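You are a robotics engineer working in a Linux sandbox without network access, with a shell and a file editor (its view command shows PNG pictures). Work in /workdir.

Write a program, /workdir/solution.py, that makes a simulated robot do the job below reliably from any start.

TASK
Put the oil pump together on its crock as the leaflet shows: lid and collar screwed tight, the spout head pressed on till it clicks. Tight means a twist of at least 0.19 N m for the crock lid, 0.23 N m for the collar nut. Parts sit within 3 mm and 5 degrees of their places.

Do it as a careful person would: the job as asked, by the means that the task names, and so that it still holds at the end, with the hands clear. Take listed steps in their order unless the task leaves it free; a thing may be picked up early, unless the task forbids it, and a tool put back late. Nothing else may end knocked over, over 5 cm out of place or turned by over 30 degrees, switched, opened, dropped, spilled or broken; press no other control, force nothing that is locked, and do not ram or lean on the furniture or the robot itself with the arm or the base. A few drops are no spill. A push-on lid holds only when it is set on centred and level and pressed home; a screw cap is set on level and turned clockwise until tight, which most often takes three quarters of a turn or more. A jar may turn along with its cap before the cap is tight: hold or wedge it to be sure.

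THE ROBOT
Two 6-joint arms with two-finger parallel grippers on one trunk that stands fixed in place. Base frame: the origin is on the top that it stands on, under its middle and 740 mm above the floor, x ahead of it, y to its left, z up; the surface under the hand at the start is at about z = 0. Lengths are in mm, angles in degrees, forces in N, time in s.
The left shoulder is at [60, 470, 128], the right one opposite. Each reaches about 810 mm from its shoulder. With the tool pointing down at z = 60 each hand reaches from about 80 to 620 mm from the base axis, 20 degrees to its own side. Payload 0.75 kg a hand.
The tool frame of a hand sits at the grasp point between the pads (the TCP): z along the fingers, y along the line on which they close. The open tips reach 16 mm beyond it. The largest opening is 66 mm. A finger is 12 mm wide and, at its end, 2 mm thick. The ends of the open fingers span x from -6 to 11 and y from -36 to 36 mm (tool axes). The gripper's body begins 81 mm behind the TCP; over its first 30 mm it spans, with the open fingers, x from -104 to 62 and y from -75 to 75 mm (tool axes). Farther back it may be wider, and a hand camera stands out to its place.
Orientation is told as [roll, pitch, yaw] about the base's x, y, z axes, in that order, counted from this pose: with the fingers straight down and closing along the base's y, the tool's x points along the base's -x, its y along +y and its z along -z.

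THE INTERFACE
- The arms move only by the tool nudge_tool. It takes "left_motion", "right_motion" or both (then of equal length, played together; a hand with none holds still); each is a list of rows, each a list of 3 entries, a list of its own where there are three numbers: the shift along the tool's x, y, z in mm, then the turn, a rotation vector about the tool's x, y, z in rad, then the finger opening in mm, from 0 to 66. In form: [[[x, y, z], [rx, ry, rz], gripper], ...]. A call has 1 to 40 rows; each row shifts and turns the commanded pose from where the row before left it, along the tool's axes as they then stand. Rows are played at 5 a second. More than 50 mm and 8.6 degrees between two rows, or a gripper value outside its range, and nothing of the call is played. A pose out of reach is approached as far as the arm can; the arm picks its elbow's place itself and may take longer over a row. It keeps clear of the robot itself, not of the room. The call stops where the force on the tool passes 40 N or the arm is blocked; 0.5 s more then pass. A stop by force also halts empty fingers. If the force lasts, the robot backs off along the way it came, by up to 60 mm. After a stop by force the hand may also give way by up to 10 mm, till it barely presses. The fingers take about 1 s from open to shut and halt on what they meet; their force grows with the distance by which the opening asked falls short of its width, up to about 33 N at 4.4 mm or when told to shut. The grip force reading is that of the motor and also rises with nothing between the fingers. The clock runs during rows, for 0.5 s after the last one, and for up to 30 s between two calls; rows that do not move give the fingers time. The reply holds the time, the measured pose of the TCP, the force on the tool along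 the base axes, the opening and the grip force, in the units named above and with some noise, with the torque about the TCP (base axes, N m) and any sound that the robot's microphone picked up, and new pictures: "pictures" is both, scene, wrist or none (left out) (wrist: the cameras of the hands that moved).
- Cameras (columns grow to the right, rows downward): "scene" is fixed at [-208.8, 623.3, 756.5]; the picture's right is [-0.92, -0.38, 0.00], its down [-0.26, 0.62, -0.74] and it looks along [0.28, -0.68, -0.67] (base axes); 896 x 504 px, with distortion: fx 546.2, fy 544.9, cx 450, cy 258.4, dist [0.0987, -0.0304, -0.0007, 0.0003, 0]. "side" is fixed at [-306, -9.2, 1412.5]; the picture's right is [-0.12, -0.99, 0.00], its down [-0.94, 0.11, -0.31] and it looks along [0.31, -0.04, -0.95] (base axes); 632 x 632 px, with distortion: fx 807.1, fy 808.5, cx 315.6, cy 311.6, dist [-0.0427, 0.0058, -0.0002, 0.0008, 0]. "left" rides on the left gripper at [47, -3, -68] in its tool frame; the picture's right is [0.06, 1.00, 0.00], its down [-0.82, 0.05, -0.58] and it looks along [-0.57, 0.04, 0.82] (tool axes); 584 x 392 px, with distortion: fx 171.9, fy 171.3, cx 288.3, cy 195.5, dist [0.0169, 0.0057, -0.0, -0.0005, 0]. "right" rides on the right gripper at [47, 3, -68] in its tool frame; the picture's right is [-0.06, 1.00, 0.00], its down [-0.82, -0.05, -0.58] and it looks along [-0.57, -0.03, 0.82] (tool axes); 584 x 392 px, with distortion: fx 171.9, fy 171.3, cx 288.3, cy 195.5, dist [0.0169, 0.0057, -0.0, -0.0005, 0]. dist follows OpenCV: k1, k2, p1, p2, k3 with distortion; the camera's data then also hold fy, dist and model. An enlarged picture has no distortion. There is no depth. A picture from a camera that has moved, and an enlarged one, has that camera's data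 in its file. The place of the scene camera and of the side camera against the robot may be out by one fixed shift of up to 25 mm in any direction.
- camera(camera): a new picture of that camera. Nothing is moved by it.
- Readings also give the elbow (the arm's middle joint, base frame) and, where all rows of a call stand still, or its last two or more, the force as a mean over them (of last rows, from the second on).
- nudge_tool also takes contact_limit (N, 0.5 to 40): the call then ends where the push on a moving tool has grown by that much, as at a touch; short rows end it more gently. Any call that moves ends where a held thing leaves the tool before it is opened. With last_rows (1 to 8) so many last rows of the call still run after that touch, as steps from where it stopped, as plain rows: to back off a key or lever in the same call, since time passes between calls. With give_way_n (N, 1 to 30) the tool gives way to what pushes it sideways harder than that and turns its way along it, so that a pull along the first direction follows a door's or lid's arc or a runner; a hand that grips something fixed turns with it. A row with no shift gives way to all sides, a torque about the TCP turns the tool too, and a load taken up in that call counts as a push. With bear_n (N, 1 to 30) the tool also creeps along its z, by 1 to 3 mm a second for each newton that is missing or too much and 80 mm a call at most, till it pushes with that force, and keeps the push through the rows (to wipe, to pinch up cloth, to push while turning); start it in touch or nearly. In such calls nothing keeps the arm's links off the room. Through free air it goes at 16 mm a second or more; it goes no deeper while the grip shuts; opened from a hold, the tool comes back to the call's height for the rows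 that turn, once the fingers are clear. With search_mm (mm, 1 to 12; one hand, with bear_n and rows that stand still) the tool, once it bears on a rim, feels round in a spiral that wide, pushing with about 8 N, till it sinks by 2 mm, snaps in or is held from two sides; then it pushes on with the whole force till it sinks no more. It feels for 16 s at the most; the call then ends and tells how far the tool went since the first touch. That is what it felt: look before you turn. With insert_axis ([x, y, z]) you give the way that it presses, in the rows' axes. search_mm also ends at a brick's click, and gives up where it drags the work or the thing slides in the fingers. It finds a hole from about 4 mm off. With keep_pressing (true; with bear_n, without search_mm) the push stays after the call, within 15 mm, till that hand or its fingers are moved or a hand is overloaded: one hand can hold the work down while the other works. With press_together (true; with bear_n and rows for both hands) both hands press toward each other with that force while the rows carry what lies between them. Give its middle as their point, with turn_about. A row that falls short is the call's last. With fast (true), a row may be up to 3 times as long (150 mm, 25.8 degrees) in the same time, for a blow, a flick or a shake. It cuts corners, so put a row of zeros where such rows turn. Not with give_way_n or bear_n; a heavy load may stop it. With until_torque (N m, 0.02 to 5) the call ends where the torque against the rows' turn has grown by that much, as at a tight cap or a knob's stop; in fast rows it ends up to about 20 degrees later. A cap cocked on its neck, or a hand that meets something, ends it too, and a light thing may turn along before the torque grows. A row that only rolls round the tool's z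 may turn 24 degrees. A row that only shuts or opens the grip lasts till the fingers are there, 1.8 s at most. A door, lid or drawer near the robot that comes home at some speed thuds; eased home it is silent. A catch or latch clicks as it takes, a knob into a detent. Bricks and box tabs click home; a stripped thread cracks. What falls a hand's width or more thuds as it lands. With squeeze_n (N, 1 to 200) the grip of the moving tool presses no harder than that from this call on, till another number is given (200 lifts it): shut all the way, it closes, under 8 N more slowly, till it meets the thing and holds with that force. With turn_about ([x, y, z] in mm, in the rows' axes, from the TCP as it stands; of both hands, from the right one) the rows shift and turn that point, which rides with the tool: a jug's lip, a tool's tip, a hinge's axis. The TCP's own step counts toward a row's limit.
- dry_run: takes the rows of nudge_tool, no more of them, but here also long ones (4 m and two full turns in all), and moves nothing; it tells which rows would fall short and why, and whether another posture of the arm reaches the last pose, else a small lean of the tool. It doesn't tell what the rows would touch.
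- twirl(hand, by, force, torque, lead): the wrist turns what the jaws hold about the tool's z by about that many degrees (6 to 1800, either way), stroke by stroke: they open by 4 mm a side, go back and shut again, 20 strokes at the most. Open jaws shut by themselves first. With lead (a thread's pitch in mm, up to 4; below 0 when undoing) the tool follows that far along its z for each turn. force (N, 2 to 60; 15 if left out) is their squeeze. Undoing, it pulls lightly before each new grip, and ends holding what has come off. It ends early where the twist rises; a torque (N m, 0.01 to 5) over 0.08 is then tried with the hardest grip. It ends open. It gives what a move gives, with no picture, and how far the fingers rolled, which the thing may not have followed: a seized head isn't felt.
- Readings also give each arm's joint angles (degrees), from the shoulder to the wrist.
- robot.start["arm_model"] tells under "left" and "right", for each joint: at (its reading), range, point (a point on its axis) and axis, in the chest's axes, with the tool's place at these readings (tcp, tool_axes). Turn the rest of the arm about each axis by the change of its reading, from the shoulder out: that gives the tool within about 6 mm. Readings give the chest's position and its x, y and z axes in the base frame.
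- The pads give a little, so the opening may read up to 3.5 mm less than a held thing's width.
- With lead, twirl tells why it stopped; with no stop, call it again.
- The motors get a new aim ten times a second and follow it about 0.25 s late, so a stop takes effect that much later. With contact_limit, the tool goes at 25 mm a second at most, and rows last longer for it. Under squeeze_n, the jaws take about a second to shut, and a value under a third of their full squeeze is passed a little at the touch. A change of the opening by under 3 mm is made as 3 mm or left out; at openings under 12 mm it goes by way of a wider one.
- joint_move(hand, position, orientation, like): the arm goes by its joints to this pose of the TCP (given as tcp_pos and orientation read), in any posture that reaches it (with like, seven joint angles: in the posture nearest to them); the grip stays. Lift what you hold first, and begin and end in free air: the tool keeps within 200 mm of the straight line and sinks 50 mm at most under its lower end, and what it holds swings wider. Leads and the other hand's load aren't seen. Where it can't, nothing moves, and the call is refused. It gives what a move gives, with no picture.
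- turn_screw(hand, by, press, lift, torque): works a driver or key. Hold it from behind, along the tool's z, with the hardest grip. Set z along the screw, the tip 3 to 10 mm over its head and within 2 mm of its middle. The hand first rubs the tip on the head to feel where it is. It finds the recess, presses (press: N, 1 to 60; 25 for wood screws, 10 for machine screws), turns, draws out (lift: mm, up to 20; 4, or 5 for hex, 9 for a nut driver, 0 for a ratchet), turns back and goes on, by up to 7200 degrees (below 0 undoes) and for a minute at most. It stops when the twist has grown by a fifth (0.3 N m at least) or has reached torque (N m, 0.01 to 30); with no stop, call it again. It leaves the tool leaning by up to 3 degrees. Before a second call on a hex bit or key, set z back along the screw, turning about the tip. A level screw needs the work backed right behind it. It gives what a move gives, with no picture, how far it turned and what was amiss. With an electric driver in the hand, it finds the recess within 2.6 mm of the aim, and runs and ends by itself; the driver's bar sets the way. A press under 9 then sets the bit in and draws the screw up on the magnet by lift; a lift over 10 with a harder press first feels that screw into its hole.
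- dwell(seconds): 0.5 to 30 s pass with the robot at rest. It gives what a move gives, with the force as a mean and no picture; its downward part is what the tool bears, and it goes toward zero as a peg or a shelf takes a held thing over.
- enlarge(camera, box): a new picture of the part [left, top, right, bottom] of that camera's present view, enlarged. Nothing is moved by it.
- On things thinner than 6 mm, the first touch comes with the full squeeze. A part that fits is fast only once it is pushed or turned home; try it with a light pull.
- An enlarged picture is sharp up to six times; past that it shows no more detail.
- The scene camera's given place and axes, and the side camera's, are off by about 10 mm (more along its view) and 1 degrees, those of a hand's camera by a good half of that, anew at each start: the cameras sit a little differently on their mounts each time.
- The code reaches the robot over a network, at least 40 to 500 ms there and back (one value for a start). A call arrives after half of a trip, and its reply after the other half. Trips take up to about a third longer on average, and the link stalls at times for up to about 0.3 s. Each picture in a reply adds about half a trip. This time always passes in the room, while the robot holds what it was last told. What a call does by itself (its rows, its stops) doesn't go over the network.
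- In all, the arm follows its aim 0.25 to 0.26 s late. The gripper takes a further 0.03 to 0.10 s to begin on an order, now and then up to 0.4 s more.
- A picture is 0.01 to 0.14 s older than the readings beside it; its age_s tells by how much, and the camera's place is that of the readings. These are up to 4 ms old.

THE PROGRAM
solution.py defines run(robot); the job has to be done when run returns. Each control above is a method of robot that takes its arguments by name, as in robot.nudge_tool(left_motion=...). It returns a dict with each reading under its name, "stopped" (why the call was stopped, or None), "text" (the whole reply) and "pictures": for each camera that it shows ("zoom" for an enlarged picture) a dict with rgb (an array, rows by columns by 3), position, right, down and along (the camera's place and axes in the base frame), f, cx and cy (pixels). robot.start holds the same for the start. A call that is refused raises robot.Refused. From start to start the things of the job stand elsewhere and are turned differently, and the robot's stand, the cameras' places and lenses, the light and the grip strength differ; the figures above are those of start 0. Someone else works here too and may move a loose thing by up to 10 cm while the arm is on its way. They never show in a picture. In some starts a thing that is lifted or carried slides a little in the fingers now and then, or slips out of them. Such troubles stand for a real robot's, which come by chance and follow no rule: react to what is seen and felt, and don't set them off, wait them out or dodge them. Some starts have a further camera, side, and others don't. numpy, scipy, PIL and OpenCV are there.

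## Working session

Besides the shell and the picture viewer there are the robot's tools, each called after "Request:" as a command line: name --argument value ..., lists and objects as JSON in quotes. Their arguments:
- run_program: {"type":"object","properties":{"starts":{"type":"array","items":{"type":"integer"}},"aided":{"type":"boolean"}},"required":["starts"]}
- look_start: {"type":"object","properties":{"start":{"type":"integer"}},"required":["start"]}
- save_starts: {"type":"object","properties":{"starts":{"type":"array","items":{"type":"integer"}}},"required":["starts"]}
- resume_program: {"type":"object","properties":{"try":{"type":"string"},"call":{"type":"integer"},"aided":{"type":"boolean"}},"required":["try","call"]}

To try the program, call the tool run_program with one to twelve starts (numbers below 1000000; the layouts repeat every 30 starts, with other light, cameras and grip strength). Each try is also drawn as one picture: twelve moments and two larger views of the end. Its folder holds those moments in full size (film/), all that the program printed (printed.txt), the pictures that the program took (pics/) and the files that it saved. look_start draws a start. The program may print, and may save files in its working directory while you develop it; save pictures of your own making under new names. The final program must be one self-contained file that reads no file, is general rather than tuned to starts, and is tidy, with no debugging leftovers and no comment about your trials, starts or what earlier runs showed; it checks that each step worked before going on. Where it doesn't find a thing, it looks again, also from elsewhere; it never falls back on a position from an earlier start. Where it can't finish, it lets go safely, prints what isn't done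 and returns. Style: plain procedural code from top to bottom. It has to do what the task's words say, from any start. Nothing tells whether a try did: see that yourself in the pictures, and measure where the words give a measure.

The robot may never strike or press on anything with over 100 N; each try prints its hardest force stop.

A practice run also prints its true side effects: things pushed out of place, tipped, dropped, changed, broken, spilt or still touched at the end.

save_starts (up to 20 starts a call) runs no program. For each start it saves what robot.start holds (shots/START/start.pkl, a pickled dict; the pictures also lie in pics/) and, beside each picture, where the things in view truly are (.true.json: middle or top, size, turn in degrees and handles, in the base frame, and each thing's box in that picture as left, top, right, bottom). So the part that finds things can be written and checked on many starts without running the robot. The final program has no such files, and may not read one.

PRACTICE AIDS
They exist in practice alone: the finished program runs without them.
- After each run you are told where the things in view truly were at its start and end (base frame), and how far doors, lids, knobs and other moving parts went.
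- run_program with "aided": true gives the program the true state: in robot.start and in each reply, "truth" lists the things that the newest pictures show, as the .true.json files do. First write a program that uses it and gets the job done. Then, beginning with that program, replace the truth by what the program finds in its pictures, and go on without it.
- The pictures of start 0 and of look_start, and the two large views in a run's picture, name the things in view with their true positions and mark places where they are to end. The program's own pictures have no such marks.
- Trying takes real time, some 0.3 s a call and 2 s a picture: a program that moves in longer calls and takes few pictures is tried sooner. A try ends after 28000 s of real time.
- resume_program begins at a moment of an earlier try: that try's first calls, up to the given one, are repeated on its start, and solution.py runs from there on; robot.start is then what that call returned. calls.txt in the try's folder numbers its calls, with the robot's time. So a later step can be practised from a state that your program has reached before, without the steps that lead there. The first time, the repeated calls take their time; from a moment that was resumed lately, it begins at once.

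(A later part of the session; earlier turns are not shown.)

```bash
cd /workdir; cat src/j_build.py; cat full.py; cat drop.py
```

```text
# ---------------------------------------------------------------- setting parts on and making them fast

def aim(world, arm, name):
    """Brings the held part just over its opening, by looking at both together; gives its pose there."""
    load, things, base = arm["load"], world["things"], STEPS[name][1]
    price, goal = plan_entry(world, arm, name, load["held"])
    if price > HOPELESS:
        raise Mishap(f"the {name} sits badly in the fingers")
    travel(world, arm, shifted(beside(name, goal, load["held"]), 10 * UP) @ inverse(load["held"]))
    for first in (True, False, False, False, False):
        settle(world, arm, beside(name, goal, load["held"]) if first else goal, load["held"], 3 if first else 1, 3)
        view = look_at(world, arm, np.vstack([around(name, load_pose(arm), 6), around(*showing(world)[-1], 6)]))
        before = load["held"]
        see_load(arm, view)
        hiders = [(name, load_pose(arm))]
        if first and not fit_stack(world, view, [5, 4, 3, 2, 1], hiders):
            world["stack seen by"] = None
            raise Mishap("the crock is not where it was")
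        if first or name in ON_GREEN:
            deviations = [1.5, 1.5, 0.01, 0.5, 0.5, 1] if base == "rod" else [0.01] * 3 + [1, 1, 0.5]
            things[base] = refit([view], [(base, things[base])], things[base], deviations, [3, 2, 1, 0.5],
                                 hiders + showing(world, base))[0] @ things[base]
        goal = frame(mouth_for(world, name) + HOVER * UP, goal[:3, :3])
        slide = np.linalg.norm((load["held"] - before)[:3, 3])
        if not first and slide < 1.5:
            break
    if slide > 4:
        raise Mishap(f"the {name} does not keep still in the fingers")
    settle(world, arm, goal, load["held"], 0.5, 2)
    return goal


def lowest_pose(world, arm, name, goal):
    """The lowest pose on the crock's axis to which a held part can go with the fingers clear of the stack."""
    fingers = np.vstack([finger_points(arm["load"]["width"]), finger_points(arm["load"]["opening"])])
    for height in range(STEPS[name][0] + 4, 220):
        pose = frame(on_axis(world, height), goal[:3, :3])
        points = carry(pose @ inverse(arm["load"]["held"]), fingers)
        if min(off_thing(points, *thing).min() for thing in showing(world)) > 4:
            break
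    return pose


def insert(world, arm, name):
    """Lowers the held part into or over its opening as far as it goes; where it catches, aims anew."""
    for aside in ((0, 0), (0, 0), (1.2, 0), (-1.2, 0), (0, 1.2), (0, -1.2)):
        goal = shifted(aim(world, arm, name), [*aside, 0])
        lowest, held = lowest_pose(world, arm, name, goal), arm["load"]["held"]
        entered = shifted(goal, max(lowest[2, 3] - goal[2, 3], -HOVER - (28 if name == "collar" else 8)) * UP)
        if glide(world, arm, goal, entered, held, 2.5) and entered[2, 3] > lowest[2, 3] + 1:
            glide(world, arm, entered, lowest, held, 3 if name in TWIST else 5)
        if load_pose(arm)[2, 3] < max(mouth_for(world, name)[2] - STEPS[name][2], lowest[2, 3] + 4):
            return
        print(f"The {name} caught on its way in; aiming again.")
        rise(world, arm, goal[2, 3] + 8 - load_pose(arm)[2, 3])
    raise Mishap(f"the {name} does not go in")


def grip_pose(name, position, yaw):
    """The tool's pose for holding an upright part from straight above."""
    height, depth, _, _ = PINCHES[name][0]
    return tool_down(position + (height + depth) * UP, yaw)


def regrip(world, arm, name, tool, clear):
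    """Takes hold of a part of the stack, coming down to this pose of the tool from so far above it."""
    move(world, arm, backed(tool, clear + 4))
    settle(world, arm, backed(tool, clear), TOOL, 1.5, 3)
    glide(world, arm, backed(tool, clear), tool, TOOL, 3)
    settle(world, arm, tool, TOOL, 0.6, 1.2)
    set_grip(world, arm, 0, SQUEEZE[name])
    check_grip(arm, name, PINCHES[name][0][2])


def bear_down(world, arm, force, count):
    play(world, {arm["name"]: pause(arm, count)}, bear_n=force, insert_axis=(-true_tool(arm)[2, :3]).tolist())


def ease_off(world, arm, height):
    """Ends a push: takes the force off, opens the fingers and lifts the hand."""
    bear_down(world, arm, 1, 8)
    set_grip(world, arm, 66)
    lift_off(world, arm, height)


def screw(world, arm, degrees, **options):
    """Rolls the hand clockwise while it presses down; gives the twist against it and whether it was stopped."""
    count = int(np.ceil(degrees / 4))
    rows = [row(step([0, 0, degrees / count, 0, 0, 0]), 0)] * count
    reply = play(world, {arm["name"]: rows + pause(arm, 1)}, **options)
    return -np.array(reply[arm["name"] + "_torque"]) @ true_tool(arm)[:3, 2], reply["stopped"]


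def stroke_left(arm):
    return 168 + arm["side"] * arm["joints"][5]


def tighten(world, arm, wanted):
    """Turns on in small steps, bearing down hard enough to keep the crock still; tells whether the twist came."""
    twists = [0.0]
    while len(twists) < 16 and stroke_left(arm) > 3:
        twists.append(screw(world, arm, np.clip((wanted - twists[-1]) / 0.07, 1, 4), bear_n=16)[0])
        if np.mean(twists[-2:]) >= wanted:
            return True
        if len(twists) > 7 and np.mean(twists[-2:]) < np.mean(twists[-7:-5]) + 0.02:
            break
    return False


def screw_on(world, arm, name):
    """Screws a part that sits on its thread until it is tight.

    It is gripped anew whenever the wrist is wound up, the fingers slide down it or the crock is dragged aside."""
    over, drags, clear = off_seat(world, name)[5], [0.06], 30
    floor = grip_pose(name, on_axis(world, STEPS[name][0] - 7), 0)[2, 3]
    for _ in range(12):
        position = on_axis(world, STEPS[name][0] + max(over, 0))
        tool = grip_pose(name, position, outward(arm, position) + 160)
        regrip(world, arm, name, tool, clear)
        tight, clear, stroke = False, 6, stroke_left(arm)
        while not tight and stroke_left(arm) > 20 and np.linalg.norm(miss(arm, tool, TOOL)[3:]) < 6:
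            twist, stopped = screw(world, arm, min(stroke_left(arm) - 12, 104), bear_n=5, until_torque=0.1)
            if stopped:
                wanted = np.clip(np.median(drags), 0.03, 0.12) + TWIST[name] + 0.08
                tight = tighten(world, arm, wanted) and true_tool(arm)[2, 3] > floor
            else:
                drags.append(twist)
        over -= PITCH[name] * (stroke - stroke_left(arm)) / 360
        drift = (true_tool(arm) - tool)[:3, 3] * [1, 1, 0]
        if np.linalg.norm(drift) > 2.5:
            move_stack(world, frame(drift))
        ease_off(world, arm, 35 if tight else 10)
        if tight:
            return
    raise Mishap(f"the {name} does not get tight")


def press_on(world, arm, name):
    """Presses the gripped part straight down and lets go: the spout head ever harder till it clicks, others lightly."""
    for force in range(8, 27, 3) if name == "spout" else (4, 6):
        if not world["clicked"]:
            bear_down(world, arm, force, 10)
    ease_off(world, arm, 35)


def set_straight(world, arm, name):
    """Takes hold of a part that sits badly on the stack and sets it straight."""
    pose = world["things"][name]
    yaw = SPOUT_YAW if name == "spout" else bearing(pose[:3, 0])
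    grip = min((grip_pose(name, np.zeros(3), spin) for spin in (0, 180)), key=lambda grip: strain(arm, pose @ grip))
    regrip(world, arm, name, pose @ grip, 30)
    straight = frame(np.r_[on_axis(world, 0)[:2], pose[2, 3]], turn([0, 0, yaw]))
    held = inverse(true_tool(arm)) @ pose
    if abs(wrap(yaw - bearing(pose[:3, 0]))) > 10:
        move(world, arm, straight @ inverse(held))
    settle(world, arm, straight, held, 0.7, 2)


# ---------------------------------------------------------------- the job

def explore(world):
    """Calibrates the arms and makes a first map of the table."""
    views = survey(world)
    calibrate(world, views)
    balance_colours(world, views)
    things = world["things"]
    middle = (things["blue"][:3, 3] + things["green"][:3, 3]) / 2
    things["leaflet"] = search(world, views, "leaflet", middle + [170, 0, 0], 200, {})[0]
    for hand, names in (("left", ON_BLUE), ("right", ON_GREEN)):
        maps = {}
        for name in names:
            things[name] = search(world, views_of(views, hand), name, things[BOARD_OF[hand]][:3, 3], 260, maps)[0]
    things["crock"] = search(world, views, "crock", middle, 200, {})[0]
    world["last seen"] = {name: centre_of(name, things[name]) for name in STEPS} | {"crock": middle * [1, 1, 0]}


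def mount(world, name):
    """Does one step of the leaflet, or what is left of it."""
    arm = arm_for(world, name, world["last seen"][name])
    at_stack = np.hypot(*(world["last seen"][name] - world["last seen"]["crock"])[:2]) < 50
    if not (at_stack and name in world["things"] and is_on_stack(world, arm, name)):
        if world["stack seen by"] != arm["name"]:
            see_stack(world, arm)
        arm = fetch(world, name)
        world["clicked"] = False
        insert(world, arm, name)
        if name == "spout":
            press_on(world, arm, unload(world, arm))
        else:
            let_go(world, arm)
        if not is_on_stack(world, arm, name):
            raise Mishap(f"the {name} did not stay where it was put")
    if name in TWIST or not is_home(world, name):
        if name in TWIST:
            screw_on(world, arm, name)
        else:
            set_straight(world, arm, name)
            press_on(world, arm, name)
        if not (is_on_stack(world, arm, name) and is_home(world, name)):
            raise Mishap(f"the {name} does not sit right")
    world["things"][name] = seat_of(world, name)


def back_off(world):
    """Gets both hands empty and clear of things."""
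    for arm in world["arms"].values():
        if arm["load"]:
            rise(world, arm, 30)
            put_down(world, arm, arm["load"]["home"])
        elif arm["grip"] < 66 or true_tool(arm)[2, 3] < 230:
            set_grip(world, arm, min(max(arm["grip"], arm["width"] + 16), 66))
            lift_off(world, arm, 35)


def retire(world):
    for arm in world["arms"].values():
        if arm["load"]:
            raise Mishap(f"the {arm['load']['name']} is still in the hand")
        park(world, arm)


def persist(world, task, *arguments):
    """Tries a task a few times, backing off after each mishap; tells whether it worked."""
    for count in range(6):
        try:
            if count:
                back_off(world)
            task(world, *arguments)
            return True
        except (Mishap, world["robot"].Refused) as mishap:
            print(f"Mishap: {mishap}.")
    return False


def new_world(robot):
    return {"robot": robot, "arms": {hand: make_arm(robot.start, hand) for hand in SIDE}, "things": {}, "last seen": {},
            "stack": ["crock"], "stack seen by": None, "tried": [], "clicked": False}


def run(robot):
    world, to_do = new_world(robot), list(STEPS)
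    if persist(world, explore):
        while to_do and persist(world, mount, to_do[0]):
            to_do.pop(0)
    persist(world, retire)
    print("Not done: " + ", ".join(to_do) + "." if to_do else "The pump is put together.")
import sys; sys.path.insert(0,'/workdir')
import dev, lib
from dev import *
def run(robot):
    hooks()
    try: lib.run(robot)
    except Exception: log(traceback.format_exc()); print(traceback.format_exc()[-900:])
import sys; sys.path.insert(0,'/workdir')
import dev, lib
from dev import *
MOUTH={'lid':108,'barrel':140,'ball':148,'spring':148,'rod':148,'collar':199,'spout':199}
def run(robot):
    hooks(); lib.mouth_for=lambda w,n: on_axis(w,MOUTH[n])
    w=lib.new_world(robot); rng=np.random.default_rng(int(abs(robot.start['left_force'][0]*1000+robot.start['left_tcp_pos'][0]*100+robot.start['right_tcp_pos'][1]*10)))
    try:
        lib.persist(w,lib.explore)
        def toss(w,name):
            if w['stack seen by'] is None: lib.see_stack(w,lib.arm_for(w,name,w['last seen'][name]))
            arm=lib.fetch(w,name); t=true_tool(arm); c=centre_of(name,load_pose(arm)); b=w['things'][BOARD_OF[arm['name']]][:3,3]
            at=np.r_[0.6*c[:2]+0.4*b[:2],rng.uniform(120,150)]
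            for k in range(200):
                g=tool_down(at,outward(arm,at)+rng.uniform(-120,120),rng.uniform(35,75)*rng.choice([1,-1]) if name not in('ball','lid') else 15)
                if strain(arm,g)<8 and crowding(w['things'],g[None],BODY,20)[0]<5: break
            else: g=tool_down(at,outward(arm,at),20)
            lib.move(w,arm,shifted(t,(170-t[2,3])*UP),shifted(g,40*UP),g,pace=25)
            lib.unload(w,arm); lib.set_grip(w,arm,66); w['robot'].dwell(seconds=2); lib.lift_off(w,arm,60)
        def recover(w,name):
            keep(w,'w_%s_%d'%(name,N[0])); log('=====',name)
            try:
                arm=lib.fetch(w,name); lib.rise(w,arm,30); p=load_pose(arm)
                lib.see_load(arm,lib.look_at(w,arm,around(name,p,10))); p=load_pose(arm); T=w['robot'].T[name]
                print(name,'held: est',centre_of(name,p),'tilt %.0f'%angle(p[:3,2],UP),'true',T['centre'],T['tilt'],'call',N[0])
            except Exception as e: log('  EXC',repr(e)); raise
            finally: tr(w,name)
            lib.put_down(w,arm,lib.plan_rest(w,arm,name,'upright'))
        for name in ('collar','spout','rod','spring','barrel'):
            if not lib.persist(w,toss,name): print('TOSS FAILED',name); continue
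            w['robot'].camera(camera='scene'); T=w['robot'].T[name]; print('--',name,'dropped',T['centre'],'tilt',T['tilt'],'call',N[0])
            if not lib.persist(w,recover,name): print('FAILED',name); lib.back_off(w)
        lib.persist(w,lib.retire)
    except Exception: log(traceback.format_exc()); print(traceback.format_exc()[-900:])
```

```bash
cd /workdir; cat src/b_view.py src/c_shapes.py
```

```text
# ---------------------------------------------------------------- pictures

def camera_pose(picture):
    return frame(picture["position"], pointing(picture["along"], picture["right"]))


def make_view(picture, arm=None):
    """A picture with its lens and, from a hand's camera, the arm's state when it was taken."""
    view = {"rgb": picture["rgb"], "given": camera_pose(picture), "maps": {},
            "focal": np.array([picture["f"], picture.get("fy", picture["f"])], float),
            "centre": np.array([picture["cx"], picture["cy"]], float), "dist": picture.get("dist"),
            "arm": arm, "width": None, "slack": np.zeros(6)}
    if arm is not None:
        view["joints"] = joints_for(arm, view["given"] @ inverse(arm["mount"]), arm["joints"])
        view["width"] = arm["width"]
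    return view


def camera_on_tool(arm):
    return arm["mount"] @ step(arm["mount_error"])


def eye_pose(view):
    """The calibrated pose of a view's camera."""
    if view["arm"] is None:
        return view["given"] @ step(view["slack"])
    return true_tool(view["arm"], view["joints"] + view["slack"]) @ camera_on_tool(view["arm"])


def project(view, points):
    """The pixels of points that are given in the camera's frame."""
    xy = points[..., :2] / np.maximum(points[..., 2:], 1.0)
    if view["dist"] is not None:
        k1, k2, p1, p2, k3 = view["dist"]
        x, y = xy[..., 0], xy[..., 1]
        r2 = np.minimum(x * x + y * y, 2.0 if view["arm"] is None else 5.0)
        xy = xy * (1 + r2 * (k1 + r2 * (k2 + r2 * k3)))[..., None] + np.stack(
            [2 * p1 * x * y + p2 * (r2 + 2 * x * x), p1 * (r2 + 2 * y * y) + 2 * p2 * x * y], -1)
    return xy * view["focal"] + view["centre"]


def blurred(image, blur):
    return cv2.GaussianBlur(image, (0, 0), blur) if blur else image


def ramp(values, low, high):
    return np.clip((values - low) / (high - low), 0, 1).astype(np.float32)


def free_map(view):
    """1 where the picture shows the room, 0 where the hand's own fingers are."""
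    free = np.ones(view["rgb"].shape[:2], np.uint8)
    if view["width"] is not None:
        tool = inverse(camera_on_tool(view["arm"]))
        for sign in (-1, 1):
            corners = (FINGER + [0, view["width"] / 2, 0]) * [1, sign, 1]
            pixels = project(dict(view, dist=None), carry(tool, corners))
            cv2.fillConvexPoly(free, cv2.convexHull(np.clip(pixels, -9000, 9000).astype(np.int32)), 0)
    return cv2.erode(free, np.ones((7, 7)), borderValue=0).astype(np.float32)


def log_map(view):
    return np.log(np.arange(15, 271, dtype=np.float32))[view["rgb"]]


def colour_map(view, kind):
    """How much each pixel looks like the given kind of surface, from 0 to 1."""
    red, green, blue = cv2.split(blurred(log_map(view), 0.8) - view["arm"]["cast"])
    if kind == "green":
        return ramp(green - red, -0.15, 0.3) * ramp(green - blue, -0.05, 0.1)
    if kind == "blue":
        return ramp(blue - red, -0.25, 0.45) * ramp(blue - green, -0.15, 0.05)
    if kind == "red":
        return ramp(red - green, 0.35, 0.7)
    if kind == "grey":
        return ramp(np.abs(red - blue) + np.abs(2 * green - red - blue), 0.32, 0.08)
    return (np.float32(5.6) - np.maximum(np.maximum(red, green), blue)) / 2


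def grain_map(view):
    """The direction and the strength of the edge at each pixel, as the three entries of a tensor."""
    dx, dy = (cv2.Sobel(blurred(log_map(view), 0.8), -1, *order) / 8 for order in ((1, 0), (0, 1)))
    tensor = np.stack([dx * dx, dx * dy, dy * dy], -1).sum(2)
    return tensor * (free_map(view) / (tensor[..., 0] + tensor[..., 2] + 0.05 ** 2))[..., None]


def sample(view, kind, pixels, blur=0.0):
    """A map of a picture at these pixels, zero outside it; the last map of each kind is kept, in 16 bits."""
    if view["maps"].get(kind, [None])[0] != blur:
        maker = {"free": free_map, "log": log_map, "grain": grain_map}.get(kind)
        view["maps"][kind] = blur, np.int16(4096 * blurred(maker(view) if maker else colour_map(view, kind), blur))
    image, count = view["maps"][kind][1], pixels.size // 2
    grid = np.pad(np.float32(np.clip(pixels, -9, 9999)).reshape(-1, 2), ((0, 256 - count % 256), (0, 0)))
    values = cv2.remap(image, grid.reshape(-1, 256, 2), None, cv2.INTER_LINEAR).reshape(len(grid), -1)
    return values[:count].reshape(pixels.shape[:-1] + image.shape[2:]) / np.float32(4096)


# ---------------------------------------------------------------- outlines of the things

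def lathe(profile, faint=()):
    """A solid of revolution from its section (radius, height); the circles in faint show no edge."""
    profile = np.array(profile, float)
    inside = np.zeros((int(profile[:, 1].max() * 4) + 9, int(profile[:, 0].max() * 4) + 5), np.uint8)
    cv2.fillPoly(inside, [np.round((profile + [0, 1]) * 64).astype(np.int32)], 1, shift=4)
    inside = cv2.erode(inside, np.ones((3, 3), np.uint8), borderType=cv2.BORDER_REPLICATE) > 0
    drums = [(max(r0, r1), z0, z1) for (r0, z0), (r1, z1) in zip(profile, profile[1:]) if z1 > z0]
    return {"kind": "lathe", "profile": profile, "faint": faint, "inside": inside, "drums": drums, "cue": "log",
            "bounds": profile.max(0), "size": float(np.hypot(2 * profile[:, 0].max(), profile[:, 1].max()))}


def hidden_by(shape, points, eye):
    """Which points lie behind or in a solid of revolution; all in the solid's frame."""
    way = unit(eye - points)
    nearest = np.maximum(-((points - [0, 0, shape["profile"][:, 1].max() / 2]) * way).sum(1) - shape["size"] / 2, 0)
    distance = nearest[:, None] + np.r_[np.arange(0.8, 6, 0.8), np.arange(6, shape["size"], 2.0)]
    ray = points[:, None] + way[:, None] * distance[..., None]
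    rows, columns = shape["inside"].shape
    row = np.clip((ray[..., 2] * 4 + 4.5).astype(int), 0, rows - 1)
    column = np.clip((np.hypot(ray[..., 0], ray[..., 1]) * 4 + 0.5).astype(int), 0, columns - 1)
    return shape["inside"][row, column].any(1)


def lathe_outline(shape, eye, gap):
    """The circles and the flanks of a solid of revolution that can be seen from the eye."""
    profile, points, tangents = shape["profile"], [], []
    for index, (radius, height) in enumerate(profile):
        if radius > 0 and index not in shape["faint"]:
            around = np.linspace(0, 2 * np.pi, max(16, int(2 * np.pi * radius / gap)), endpoint=False)
            points.append(np.c_[radius * np.cos(around), radius * np.sin(around), height + 0 * around])
            tangents.append(np.c_[-np.sin(around), np.cos(around), 0 * around])
    for (r0, z0), (r1, z1) in zip(profile[:-1], profile[1:]):
        if z1 - z0 < 2:
            continue
        cosine = (r0 + (r1 - r0) / (z1 - z0) * (eye[2] - z0)) / (np.hypot(eye[0], eye[1]) + 1e-6)
        if abs(cosine) < 1:
            count = max(1, int((z1 - z0) / gap * np.hypot(*unit(eye - [0, 0, z0])[:2])))
            for sign in (-1, 1):
                out = heading(bearing(eye) + sign * np.degrees(np.arccos(cosine)))
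                along = (r1 - r0) * out + (z1 - z0) * UP
                points.append(r0 * out + z0 * UP + np.outer((np.arange(count) + 0.5) / count, along))
                tangents.append(np.tile(unit(along), (count, 1)))
    points, tangents = np.vstack(points), np.vstack(tangents)
    seen = ~hidden_by(shape, points, eye)
    return points[seen], tangents[seen]


def board_outline(shape, eye, gap):
    """A board's outline against the table, counterclockwise; its edges are rounded."""
    points, tangents = [], []
    for index in range(4):
        out, along = heading(90 * index), heading(90 * index + 90)
        half, length = shape["half"][index % 2] - BOARD_ROUNDING, shape["half"][1 - index % 2] - 6
        height = BOARD_ROUNDING if eye @ out > half else BOARD_TOP - BOARD_ROUNDING
        middle = half * out + height * UP
        middle = middle + BOARD_ROUNDING * unit(np.cross(along, eye - middle))
        steps = np.arange(-length, length, 2 * gap)
        points.append(middle + np.outer(steps, along))
        tangents.append(np.tile(along, (len(steps), 1)))
    return np.vstack(points), np.vstack(tangents)


def along_lines(lines, gap):
    """Points and directions along straight lines, each given by its two ends."""
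    counts = [max(1, int(np.linalg.norm(end - begin) / gap)) for begin, end in lines]
    return (np.vstack([begin + np.outer((np.arange(n) + 0.5) / n, end - begin) for (begin, end), n in zip(lines, counts)]),
            np.vstack([np.tile(unit(end - begin), (n, 1)) for (begin, end), n in zip(lines, counts)]))


def finger_outline(shape, gap):
    """The edges of both fingers that the hand's camera sees against the room, counterclockwise."""
    corners = FINGER + [0, shape["width"] / 2, 0]
    chain = np.array([0.6 * corners[2] + 0.4 * corners[6], corners[2], corners[0], corners[1],
                      0.6 * corners[1] + 0.4 * corners[5]])
    mirrored = chain[::-1] * [1, -1, 1]
    return along_lines(list(zip(chain[:-1], chain[1:])) + list(zip(mirrored[:-1], mirrored[1:])), gap)


def leaflet_outline(shape, gap):
    """The foot of the leaflet's face and the lower part of its sides."""
    left, right = np.array([[0, shape["half"], 0], [0, -shape["half"], 0.0]])
    return along_lines([(left + 0.4 * shape["rise"], left), (left, right), (right, right + 0.4 * shape["rise"])], gap)


def ball_outline(shape, eye, gap):
    """The rim of a disc that faces the eye."""
    radius, height = shape["disc"]
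    axes = pointing(eye - height * UP, [1, 0.1, 0])
    rim = np.array([heading(degrees) for degrees in range(0, 360, 12)])
    return height * UP + radius * rim @ axes.T, np.cross(UP, rim) @ axes.T


def tube_outline(shape, eye, gap):
    """The flanks of the spout's tube."""
    lines = []
    for begin, end in zip(shape["tube"][:-1], shape["tube"][1:]):
        aside = shape["bore"] * unit(np.cross(end - begin, eye - begin))
        lines += [(begin + aside, end + aside), (end - aside, begin - aside)]
    points, tangents = along_lines(lines, gap)
    seen = ~hidden_by(shape, points, eye)
    return points[seen], tangents[seen]


def outline(shape, eye, gap):
    """Points on a thing's visible edges and the edges' directions, in the thing's frame."""
    if shape["kind"] == "board":
        return board_outline(shape, eye, gap)
    if shape["kind"] == "fingers":
        return finger_outline(shape, gap)
    if shape["kind"] == "leaflet":
        return leaflet_outline(shape, gap)
    if shape["kind"] == "ball":
        return ball_outline(shape, eye, gap)
    parts = [lathe_outline(shape, eye, gap)] + ([tube_outline(shape, eye, gap)] if "tube" in shape else [])
    return np.vstack([part[0] for part in parts]), np.vstack([part[1] for part in parts])


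# ---------------------------------------------------------------- fitting outlines to pictures

def edge_profiles(view, shape, seen_at, reach, hiders=()):
    """The edge strength across a thing's outline, as far as reach (mm) to either side of it.

    The hiders are shapes that may be in front of it, with their poses in its frame."""
    eye = inverse(seen_at)[:3, 3]
    pixel = np.linalg.norm(eye) / view["focal"][0]
    points, tangents = outline(shape, eye, max(1.0, 4 * pixel, reach / 3))
    local = carry(seen_at, points)
    pixels = project(view, local)
    keep = (local[:, 2] > 15) & (sample(view, "free", pixels) > 0.99)
    for other, other_at in hiders:
        keep[keep] = ~hidden_by(other, carry(inverse(other_at), points[keep]), carry(inverse(other_at), eye))
    if keep.sum() < 6:
        return None
    points, tangents, local, pixels = points[keep], tangents[keep], local[keep], pixels[keep]
    motion = np.stack([project(view, local + 0.1 * axis) - pixels for axis in seen_at[:3, :3].T], 1) * 10
    along = unit(np.einsum("nk,nkj->nj", tangents, motion))
    across = np.c_[-along[:, 1], along[:, 0]]
    pull = np.einsum("nkj,nj->nk", motion, across)
    scale = np.median(np.linalg.norm(pull, axis=1))
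    spacing = max(0.5, max(reach * scale, 3.0) / 12)
    offsets = np.arange(-25, 26) * spacing
    blur = 0.8 * 2 ** np.round(np.log2(max(spacing, 1.0)))
    lines = pixels[:, None] + across[:, None] * offsets[:, None]
    values = sum(sample(view, shape["cue"], lines + shift * along[:, None], blur) for shift in (-1.7, 0, 1.7)) / 3
    change = values[:, 2:] - values[:, :-2]
    strength = np.linalg.norm(change, axis=2) if change.ndim == 3 else np.maximum(-0.3 * change, 0)
    strength *= sample(view, "free", lines)[:, 1:-1] > 0.99
    before, peak, after = strength[:, :-2], strength[:, 1:-1], strength[:, 2:]
    is_peak = (peak > before) & (peak >= after) & (before > 0) & (after > 0)
    places = offsets[2:-2] + spacing * 0.5 * (before - after) / np.minimum(before - 2 * peak + after, -1e-9) * is_peak
    return {"jacobian": np.c_[np.radians(np.cross(points, pull)), pull], "places": places, "pixels": pixels,
            "worth": is_peak * peak ** 2 / (peak ** 2 + 0.035 ** 2), "spread": max(reach * scale, 1.2),
            "noise": max(0.5, 0.15 * scale, 0.2 * reach * scale), "points": points, "across": across}


def nearest_edges(edges, moved, spread):
    """For each outline point, the place and the weight of the edge that suits it best."""
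    weights = edges["worth"] * np.exp(-0.5 * ((edges["places"] - moved[:, None]) / spread) ** 2)
    rows, best = np.arange(len(moved)), weights.argmax(1)
    return edges["places"][rows, best], weights[rows, best]


def fit_edges(pairs, place, deviations, reaches, values=None):
    """Finds the values with which the things' outlines lie on the pictures' edges.

    pairs lists (view, shape, hiders), and place(values) gives each shape's pose in its view's
    camera. The values are drawn toward zero by their standard deviations. Returns the values
    and, for each pair, the share of the outline that found an edge and the count of its points."""
    deviations = np.asarray(deviations, float)
    values = np.zeros(len(deviations)) if values is None else values.copy()
    for reach in reaches:
        poses = place(values)
        back = [inverse(pose) for pose in poses]
        slopes = np.zeros((len(pairs), 6, len(values)))
        for index in range(len(values)):
            moved = np.array(back) @ np.array(place(values + 1e-3 * (np.arange(len(values)) == index)))
            slopes[:, :3, index] = np.degrees(moved[:, [2, 0, 1], [1, 2, 0]]) * 1e3
            slopes[:, 3:, index] = moved[:, :3, 3] * 1e3
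        found = [edge_profiles(view, shape, pose, reach * shape.get("closeness", 1), hiders)
                 for (view, shape, hiders), pose in zip(pairs, poses)]
        change, support = np.zeros(len(values)), np.zeros((len(pairs), 2))
        for narrowing in (1.0, 0.85, 0.7, 0.6, 0.5, 0.5):
            matrix, vector = np.diag(deviations ** -2), -values / deviations ** 2
            for index, (edges, slope) in enumerate(zip(found, slopes)):
                if edges is not None:
                    jacobian = edges["jacobian"]
                    places, weights = nearest_edges(edges, jacobian @ (slope @ change), edges["spread"] * narrowing)
                    support[index] = weights.mean(), len(weights)
                    weighted = jacobian.T * weights / edges["noise"] ** 2
                    matrix += slope.T @ (weighted @ jacobian) @ slope
                    vector += slope.T @ (weighted @ places)
            change = np.linalg.solve(matrix, vector)
        values += change
    place(values)
    return values, support


def share_found(support):
    """The share of all outline points of a fit that found an edge."""
    return support[:, 0] @ support[:, 1] / (support[:, 1].sum() + 5)


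# ---------------------------------------------------------------- the things and the gripper

BOARD_TOP, BOARD_ROUNDING = 8.0, 1.5
FINGER = np.array([[8.5, 0, 16], [-1.4, 0, 16], [8.5, 1.56, 16], [-1.4, 1.56, 16],
                   [22.7, 0, -55], [-14, 0, -55], [22.7, 33.1, -55], [-14, 33.1, -55]])
SHAPES = {
    "blue": {"kind": "board", "half": (130, 100), "cue": "blue", "colour": (-0.25, 0.01, 0.24), "holders": []},
    "green": {"kind": "board", "half": (120, 90), "cue": "green", "colour": (-0.15, 0.18, -0.03),
              "holders": [(-50, -40, 16.5, 20), (65, 45, 16.5, 18), (-50, 45, 11, 11.5), (65, -40, 20.5, 30)]},
    "leaflet": {"kind": "leaflet", "half": 210, "rise": np.array([134.0, 0, 265]), "depth": 193, "cue": "log",
                "bounds": (60, 0)},
    "crock": lathe([(0, 0), (54, 0), (54, 3), (58, 5), (58, 82), (55.2, 89.2), (45.8, 92.8), (46.2, 106), (44.2, 108),
                    (40, 108), (39, 89.5), (50, 80), (50, 10), (0, 10)], (1, 2, 11, 12)),
    "lid": lathe([(47, 0), (51, 0), (51.3, 14.4), (50.9, 17.5), (27.2, 18), (26.9, 33), (20.5, 32.5), (20.6, 44.9),
                  (19.6, 46), (17.4, 46), (17.7, 36), (17, 12), (47, 12)], (0, 11, 12)),
    "collar": lathe([(21.9, 0), (25, 0), (25.2, 22.5), (8.2, 22.5), (6.6, 20.7), (6.6, 18.9), (8.2, 17.7), (21, 17.7),
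                     (21, 1.1)], (7,)),
    "barrel": lathe([(0, 0), (12.6, 0), (15.6, 4), (15.6, 112.5), (20, 112.5), (20, 120), (13.7, 120), (12.4, 116),
                     (12.4, 10), (0, 10)], (8,)),
    "rod": lathe([(0, 0), (12, 0), (12, 14), (6, 14), (6, 92), (4.5, 95), (0, 95)], (1,)),
    "spring": lathe([(9.9, 1), (11.5, 1), (11.5, 51), (9.9, 51)], (0,)),
    "ball": dict(lathe([(0, 0), (6.4, 2.6), (9, 9), (6.4, 15.4), (0, 18)]), kind="ball", cue="grey", disc=(6.5, 12)),
    "spout": dict(lathe([(0, 0), (17.7, 0), (17.7, 13.8), (22, 20), (22, 29), (18, 33), (0, 33)]),
                  tube=np.array([[22, 0, 24], [69.7, 0, 24], [79.4, 0, 9.2]]), bore=4.3),
}
# At rest, the ball's rim mirrors the table and only the grey disc inside it stands out; in the fingers its rim shows.
SHAPES["held ball"] = dict(SHAPES["ball"], cue="log", disc=(9, 9))

# The parts in the leaflet's order: the height at which each ends up, what it goes into or over, and how far it must
# have gone past the top of that before it is let go, if the fingers can follow so far.
STEPS = {"lid": (94, "crock", 3.5), "barrel": (28, "lid", 25), "ball": (31, "barrel", 25), "spring": (52, "barrel", 25),
         "rod": (104, "barrel", 25), "collar": (131, "rod", 56), "spout": (185, "rod", 2.5)}
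TWIST, PITCH = {"lid": 0.19, "collar": 0.23}, {"lid": 4, "collar": 3}
# The least score with which a part counts as seen, loose on the table and on the stack.
SEEN_LOOSE = {"lid": 0.62, "barrel": 0.65, "ball": 0.4, "spring": 0.72, "rod": 0.7, "collar": 0.66, "spout": 0.8}
SEEN_STACKED = {"lid": 0.42, "barrel": 0.35, "rod": 0.47, "collar": 0.55, "spout": 0.48}
SQUEEZE = {"lid": 200, "barrel": 22, "ball": 12, "spring": 20, "rod": 25, "collar": 200, "spout": 200}
ON_BLUE, ON_GREEN = ("spout", "lid", "collar"), ("barrel", "rod", "spring", "ball")
INSIDE = ("ball", "spring")
SPOUT_YAW = 179
HOVER = 7

# The ways in which a thing may rest: its roll, its pitch, the height of its middle and the yaws worth trying.
ALL_ROUND = range(0, 360, 10)
RESTS = {
    "leaflet": [(0, 0, 0, range(-30, 31, 2))],
    "crock": [(0, 0, 54, [0])],
    "lid": [(0, 0, 23, [0])],
    "lid on the crock": [(0, 0, 117, [0])],
    "collar": [(0, 0, 11, [0]), (180, 0, 11, [0]), (0, 90, 25, range(0, 180, 10))],
    "ball": [(0, 0, 9, [0])],
    "barrel": [(0, 0, 60, [0]), (0, 88, 15, ALL_ROUND)],
    "rod": [(0, 0, 47.5, [0]), (0, 94, 9, ALL_ROUND)],
    "spring": [(0, 0, 25.5, [0]), (0, 90, 11.5, range(0, 180, 10))],
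    "spout": [(0, 0, 16.5, ALL_ROUND), (180, 0, 16.5, ALL_ROUND), (80, 0, 20, ALL_ROUND), (-80, 0, 20, ALL_ROUND)],
}


def middle_of(name):
    return frame(SHAPES[name]["bounds"][1] / 2 * UP)


def centre_of(name, pose):
    return (pose @ middle_of(name))[:3, 3]


def top_of(name, pose):
    return carry(pose, SHAPES[name]["bounds"][1] * UP)


def is_lying(pose):
    return pose[2, 2] < 0.8


def end_for_end(name):
    return middle_of(name) @ step([180, 0, 0, 0, 0, 0]) @ inverse(middle_of(name))


def around(name, pose, margin=0):
    """Points that enclose a thing with a margin."""
    radius, height = SHAPES[name]["bounds"]
    ring = np.array([(radius + margin) * heading(degrees) for degrees in range(0, 360, 30)])
    return carry(pose, np.vstack([ring + z * UP for z in np.linspace(0, height, 5)] + [SHAPES[name].get("tube", ring)]))


def off_drum(points, radius, bottom, top):
    """The distance of points from an upright cylinder; below zero inside it."""
    out = np.hypot(points[..., 0], points[..., 1]) - radius
    over = np.maximum(points[..., 2] - top, bottom - points[..., 2])
    return np.hypot(np.maximum(out, 0), np.maximum(over, 0)) + np.minimum(np.maximum(out, over), 0)


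def off_line(points, begin, end):
    share = np.clip((points - begin) @ (end - begin) / np.sum((end - begin) ** 2), 0, 1)
    return np.linalg.norm(points - begin - share[..., None] * (end - begin), axis=-1)


def off_thing(points, name, pose):
    """The distance of points from a thing."""
    shape, local = SHAPES[name], carry(inverse(pose), points)
    x, y, z = np.moveaxis(local, -1, 0)
    if shape["kind"] == "board":
        gaps = [np.maximum(np.maximum(abs(x) - shape["half"][0], abs(y) - shape["half"][1]), z - BOARD_TOP)]
        gaps += [off_drum(local - [hx, hy, 0], radius, 0, top) for hx, hy, radius, top in shape["holders"]]
    elif shape["kind"] == "leaflet":
        front = local @ unit(np.cross(shape["rise"], [0, 1, 0]))
        gaps = [np.max([front, abs(y) - shape["half"], x - shape["depth"], z - shape["rise"][2]], 0)]
    else:
        gaps = [off_drum(local, *drum) for drum in shape["drums"]]
    if "tube" in shape:
        gaps += [off_line(local, *ends) - shape["bore"] for ends in zip(shape["tube"], shape["tube"][1:])]
    return np.min(gaps, 0)


def off_robot(points, spread=0):
    """The distance of points from the camera mast and the arms' bases, these made wider by spread."""
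    gaps = [off_drum(points, 50, 0, 60), off_line(points, np.zeros(3), np.array([-330.0, 0, 1200])) - 30]
    for side in (-1, 1):
        local = points - [60, 470 * side, 0]
        gaps += [off_drum(local, 100 + spread, 0, 42 + spread), off_drum(local, 52 + spread, 0, 120 + spread)]
    return np.min(gaps, 0)
```

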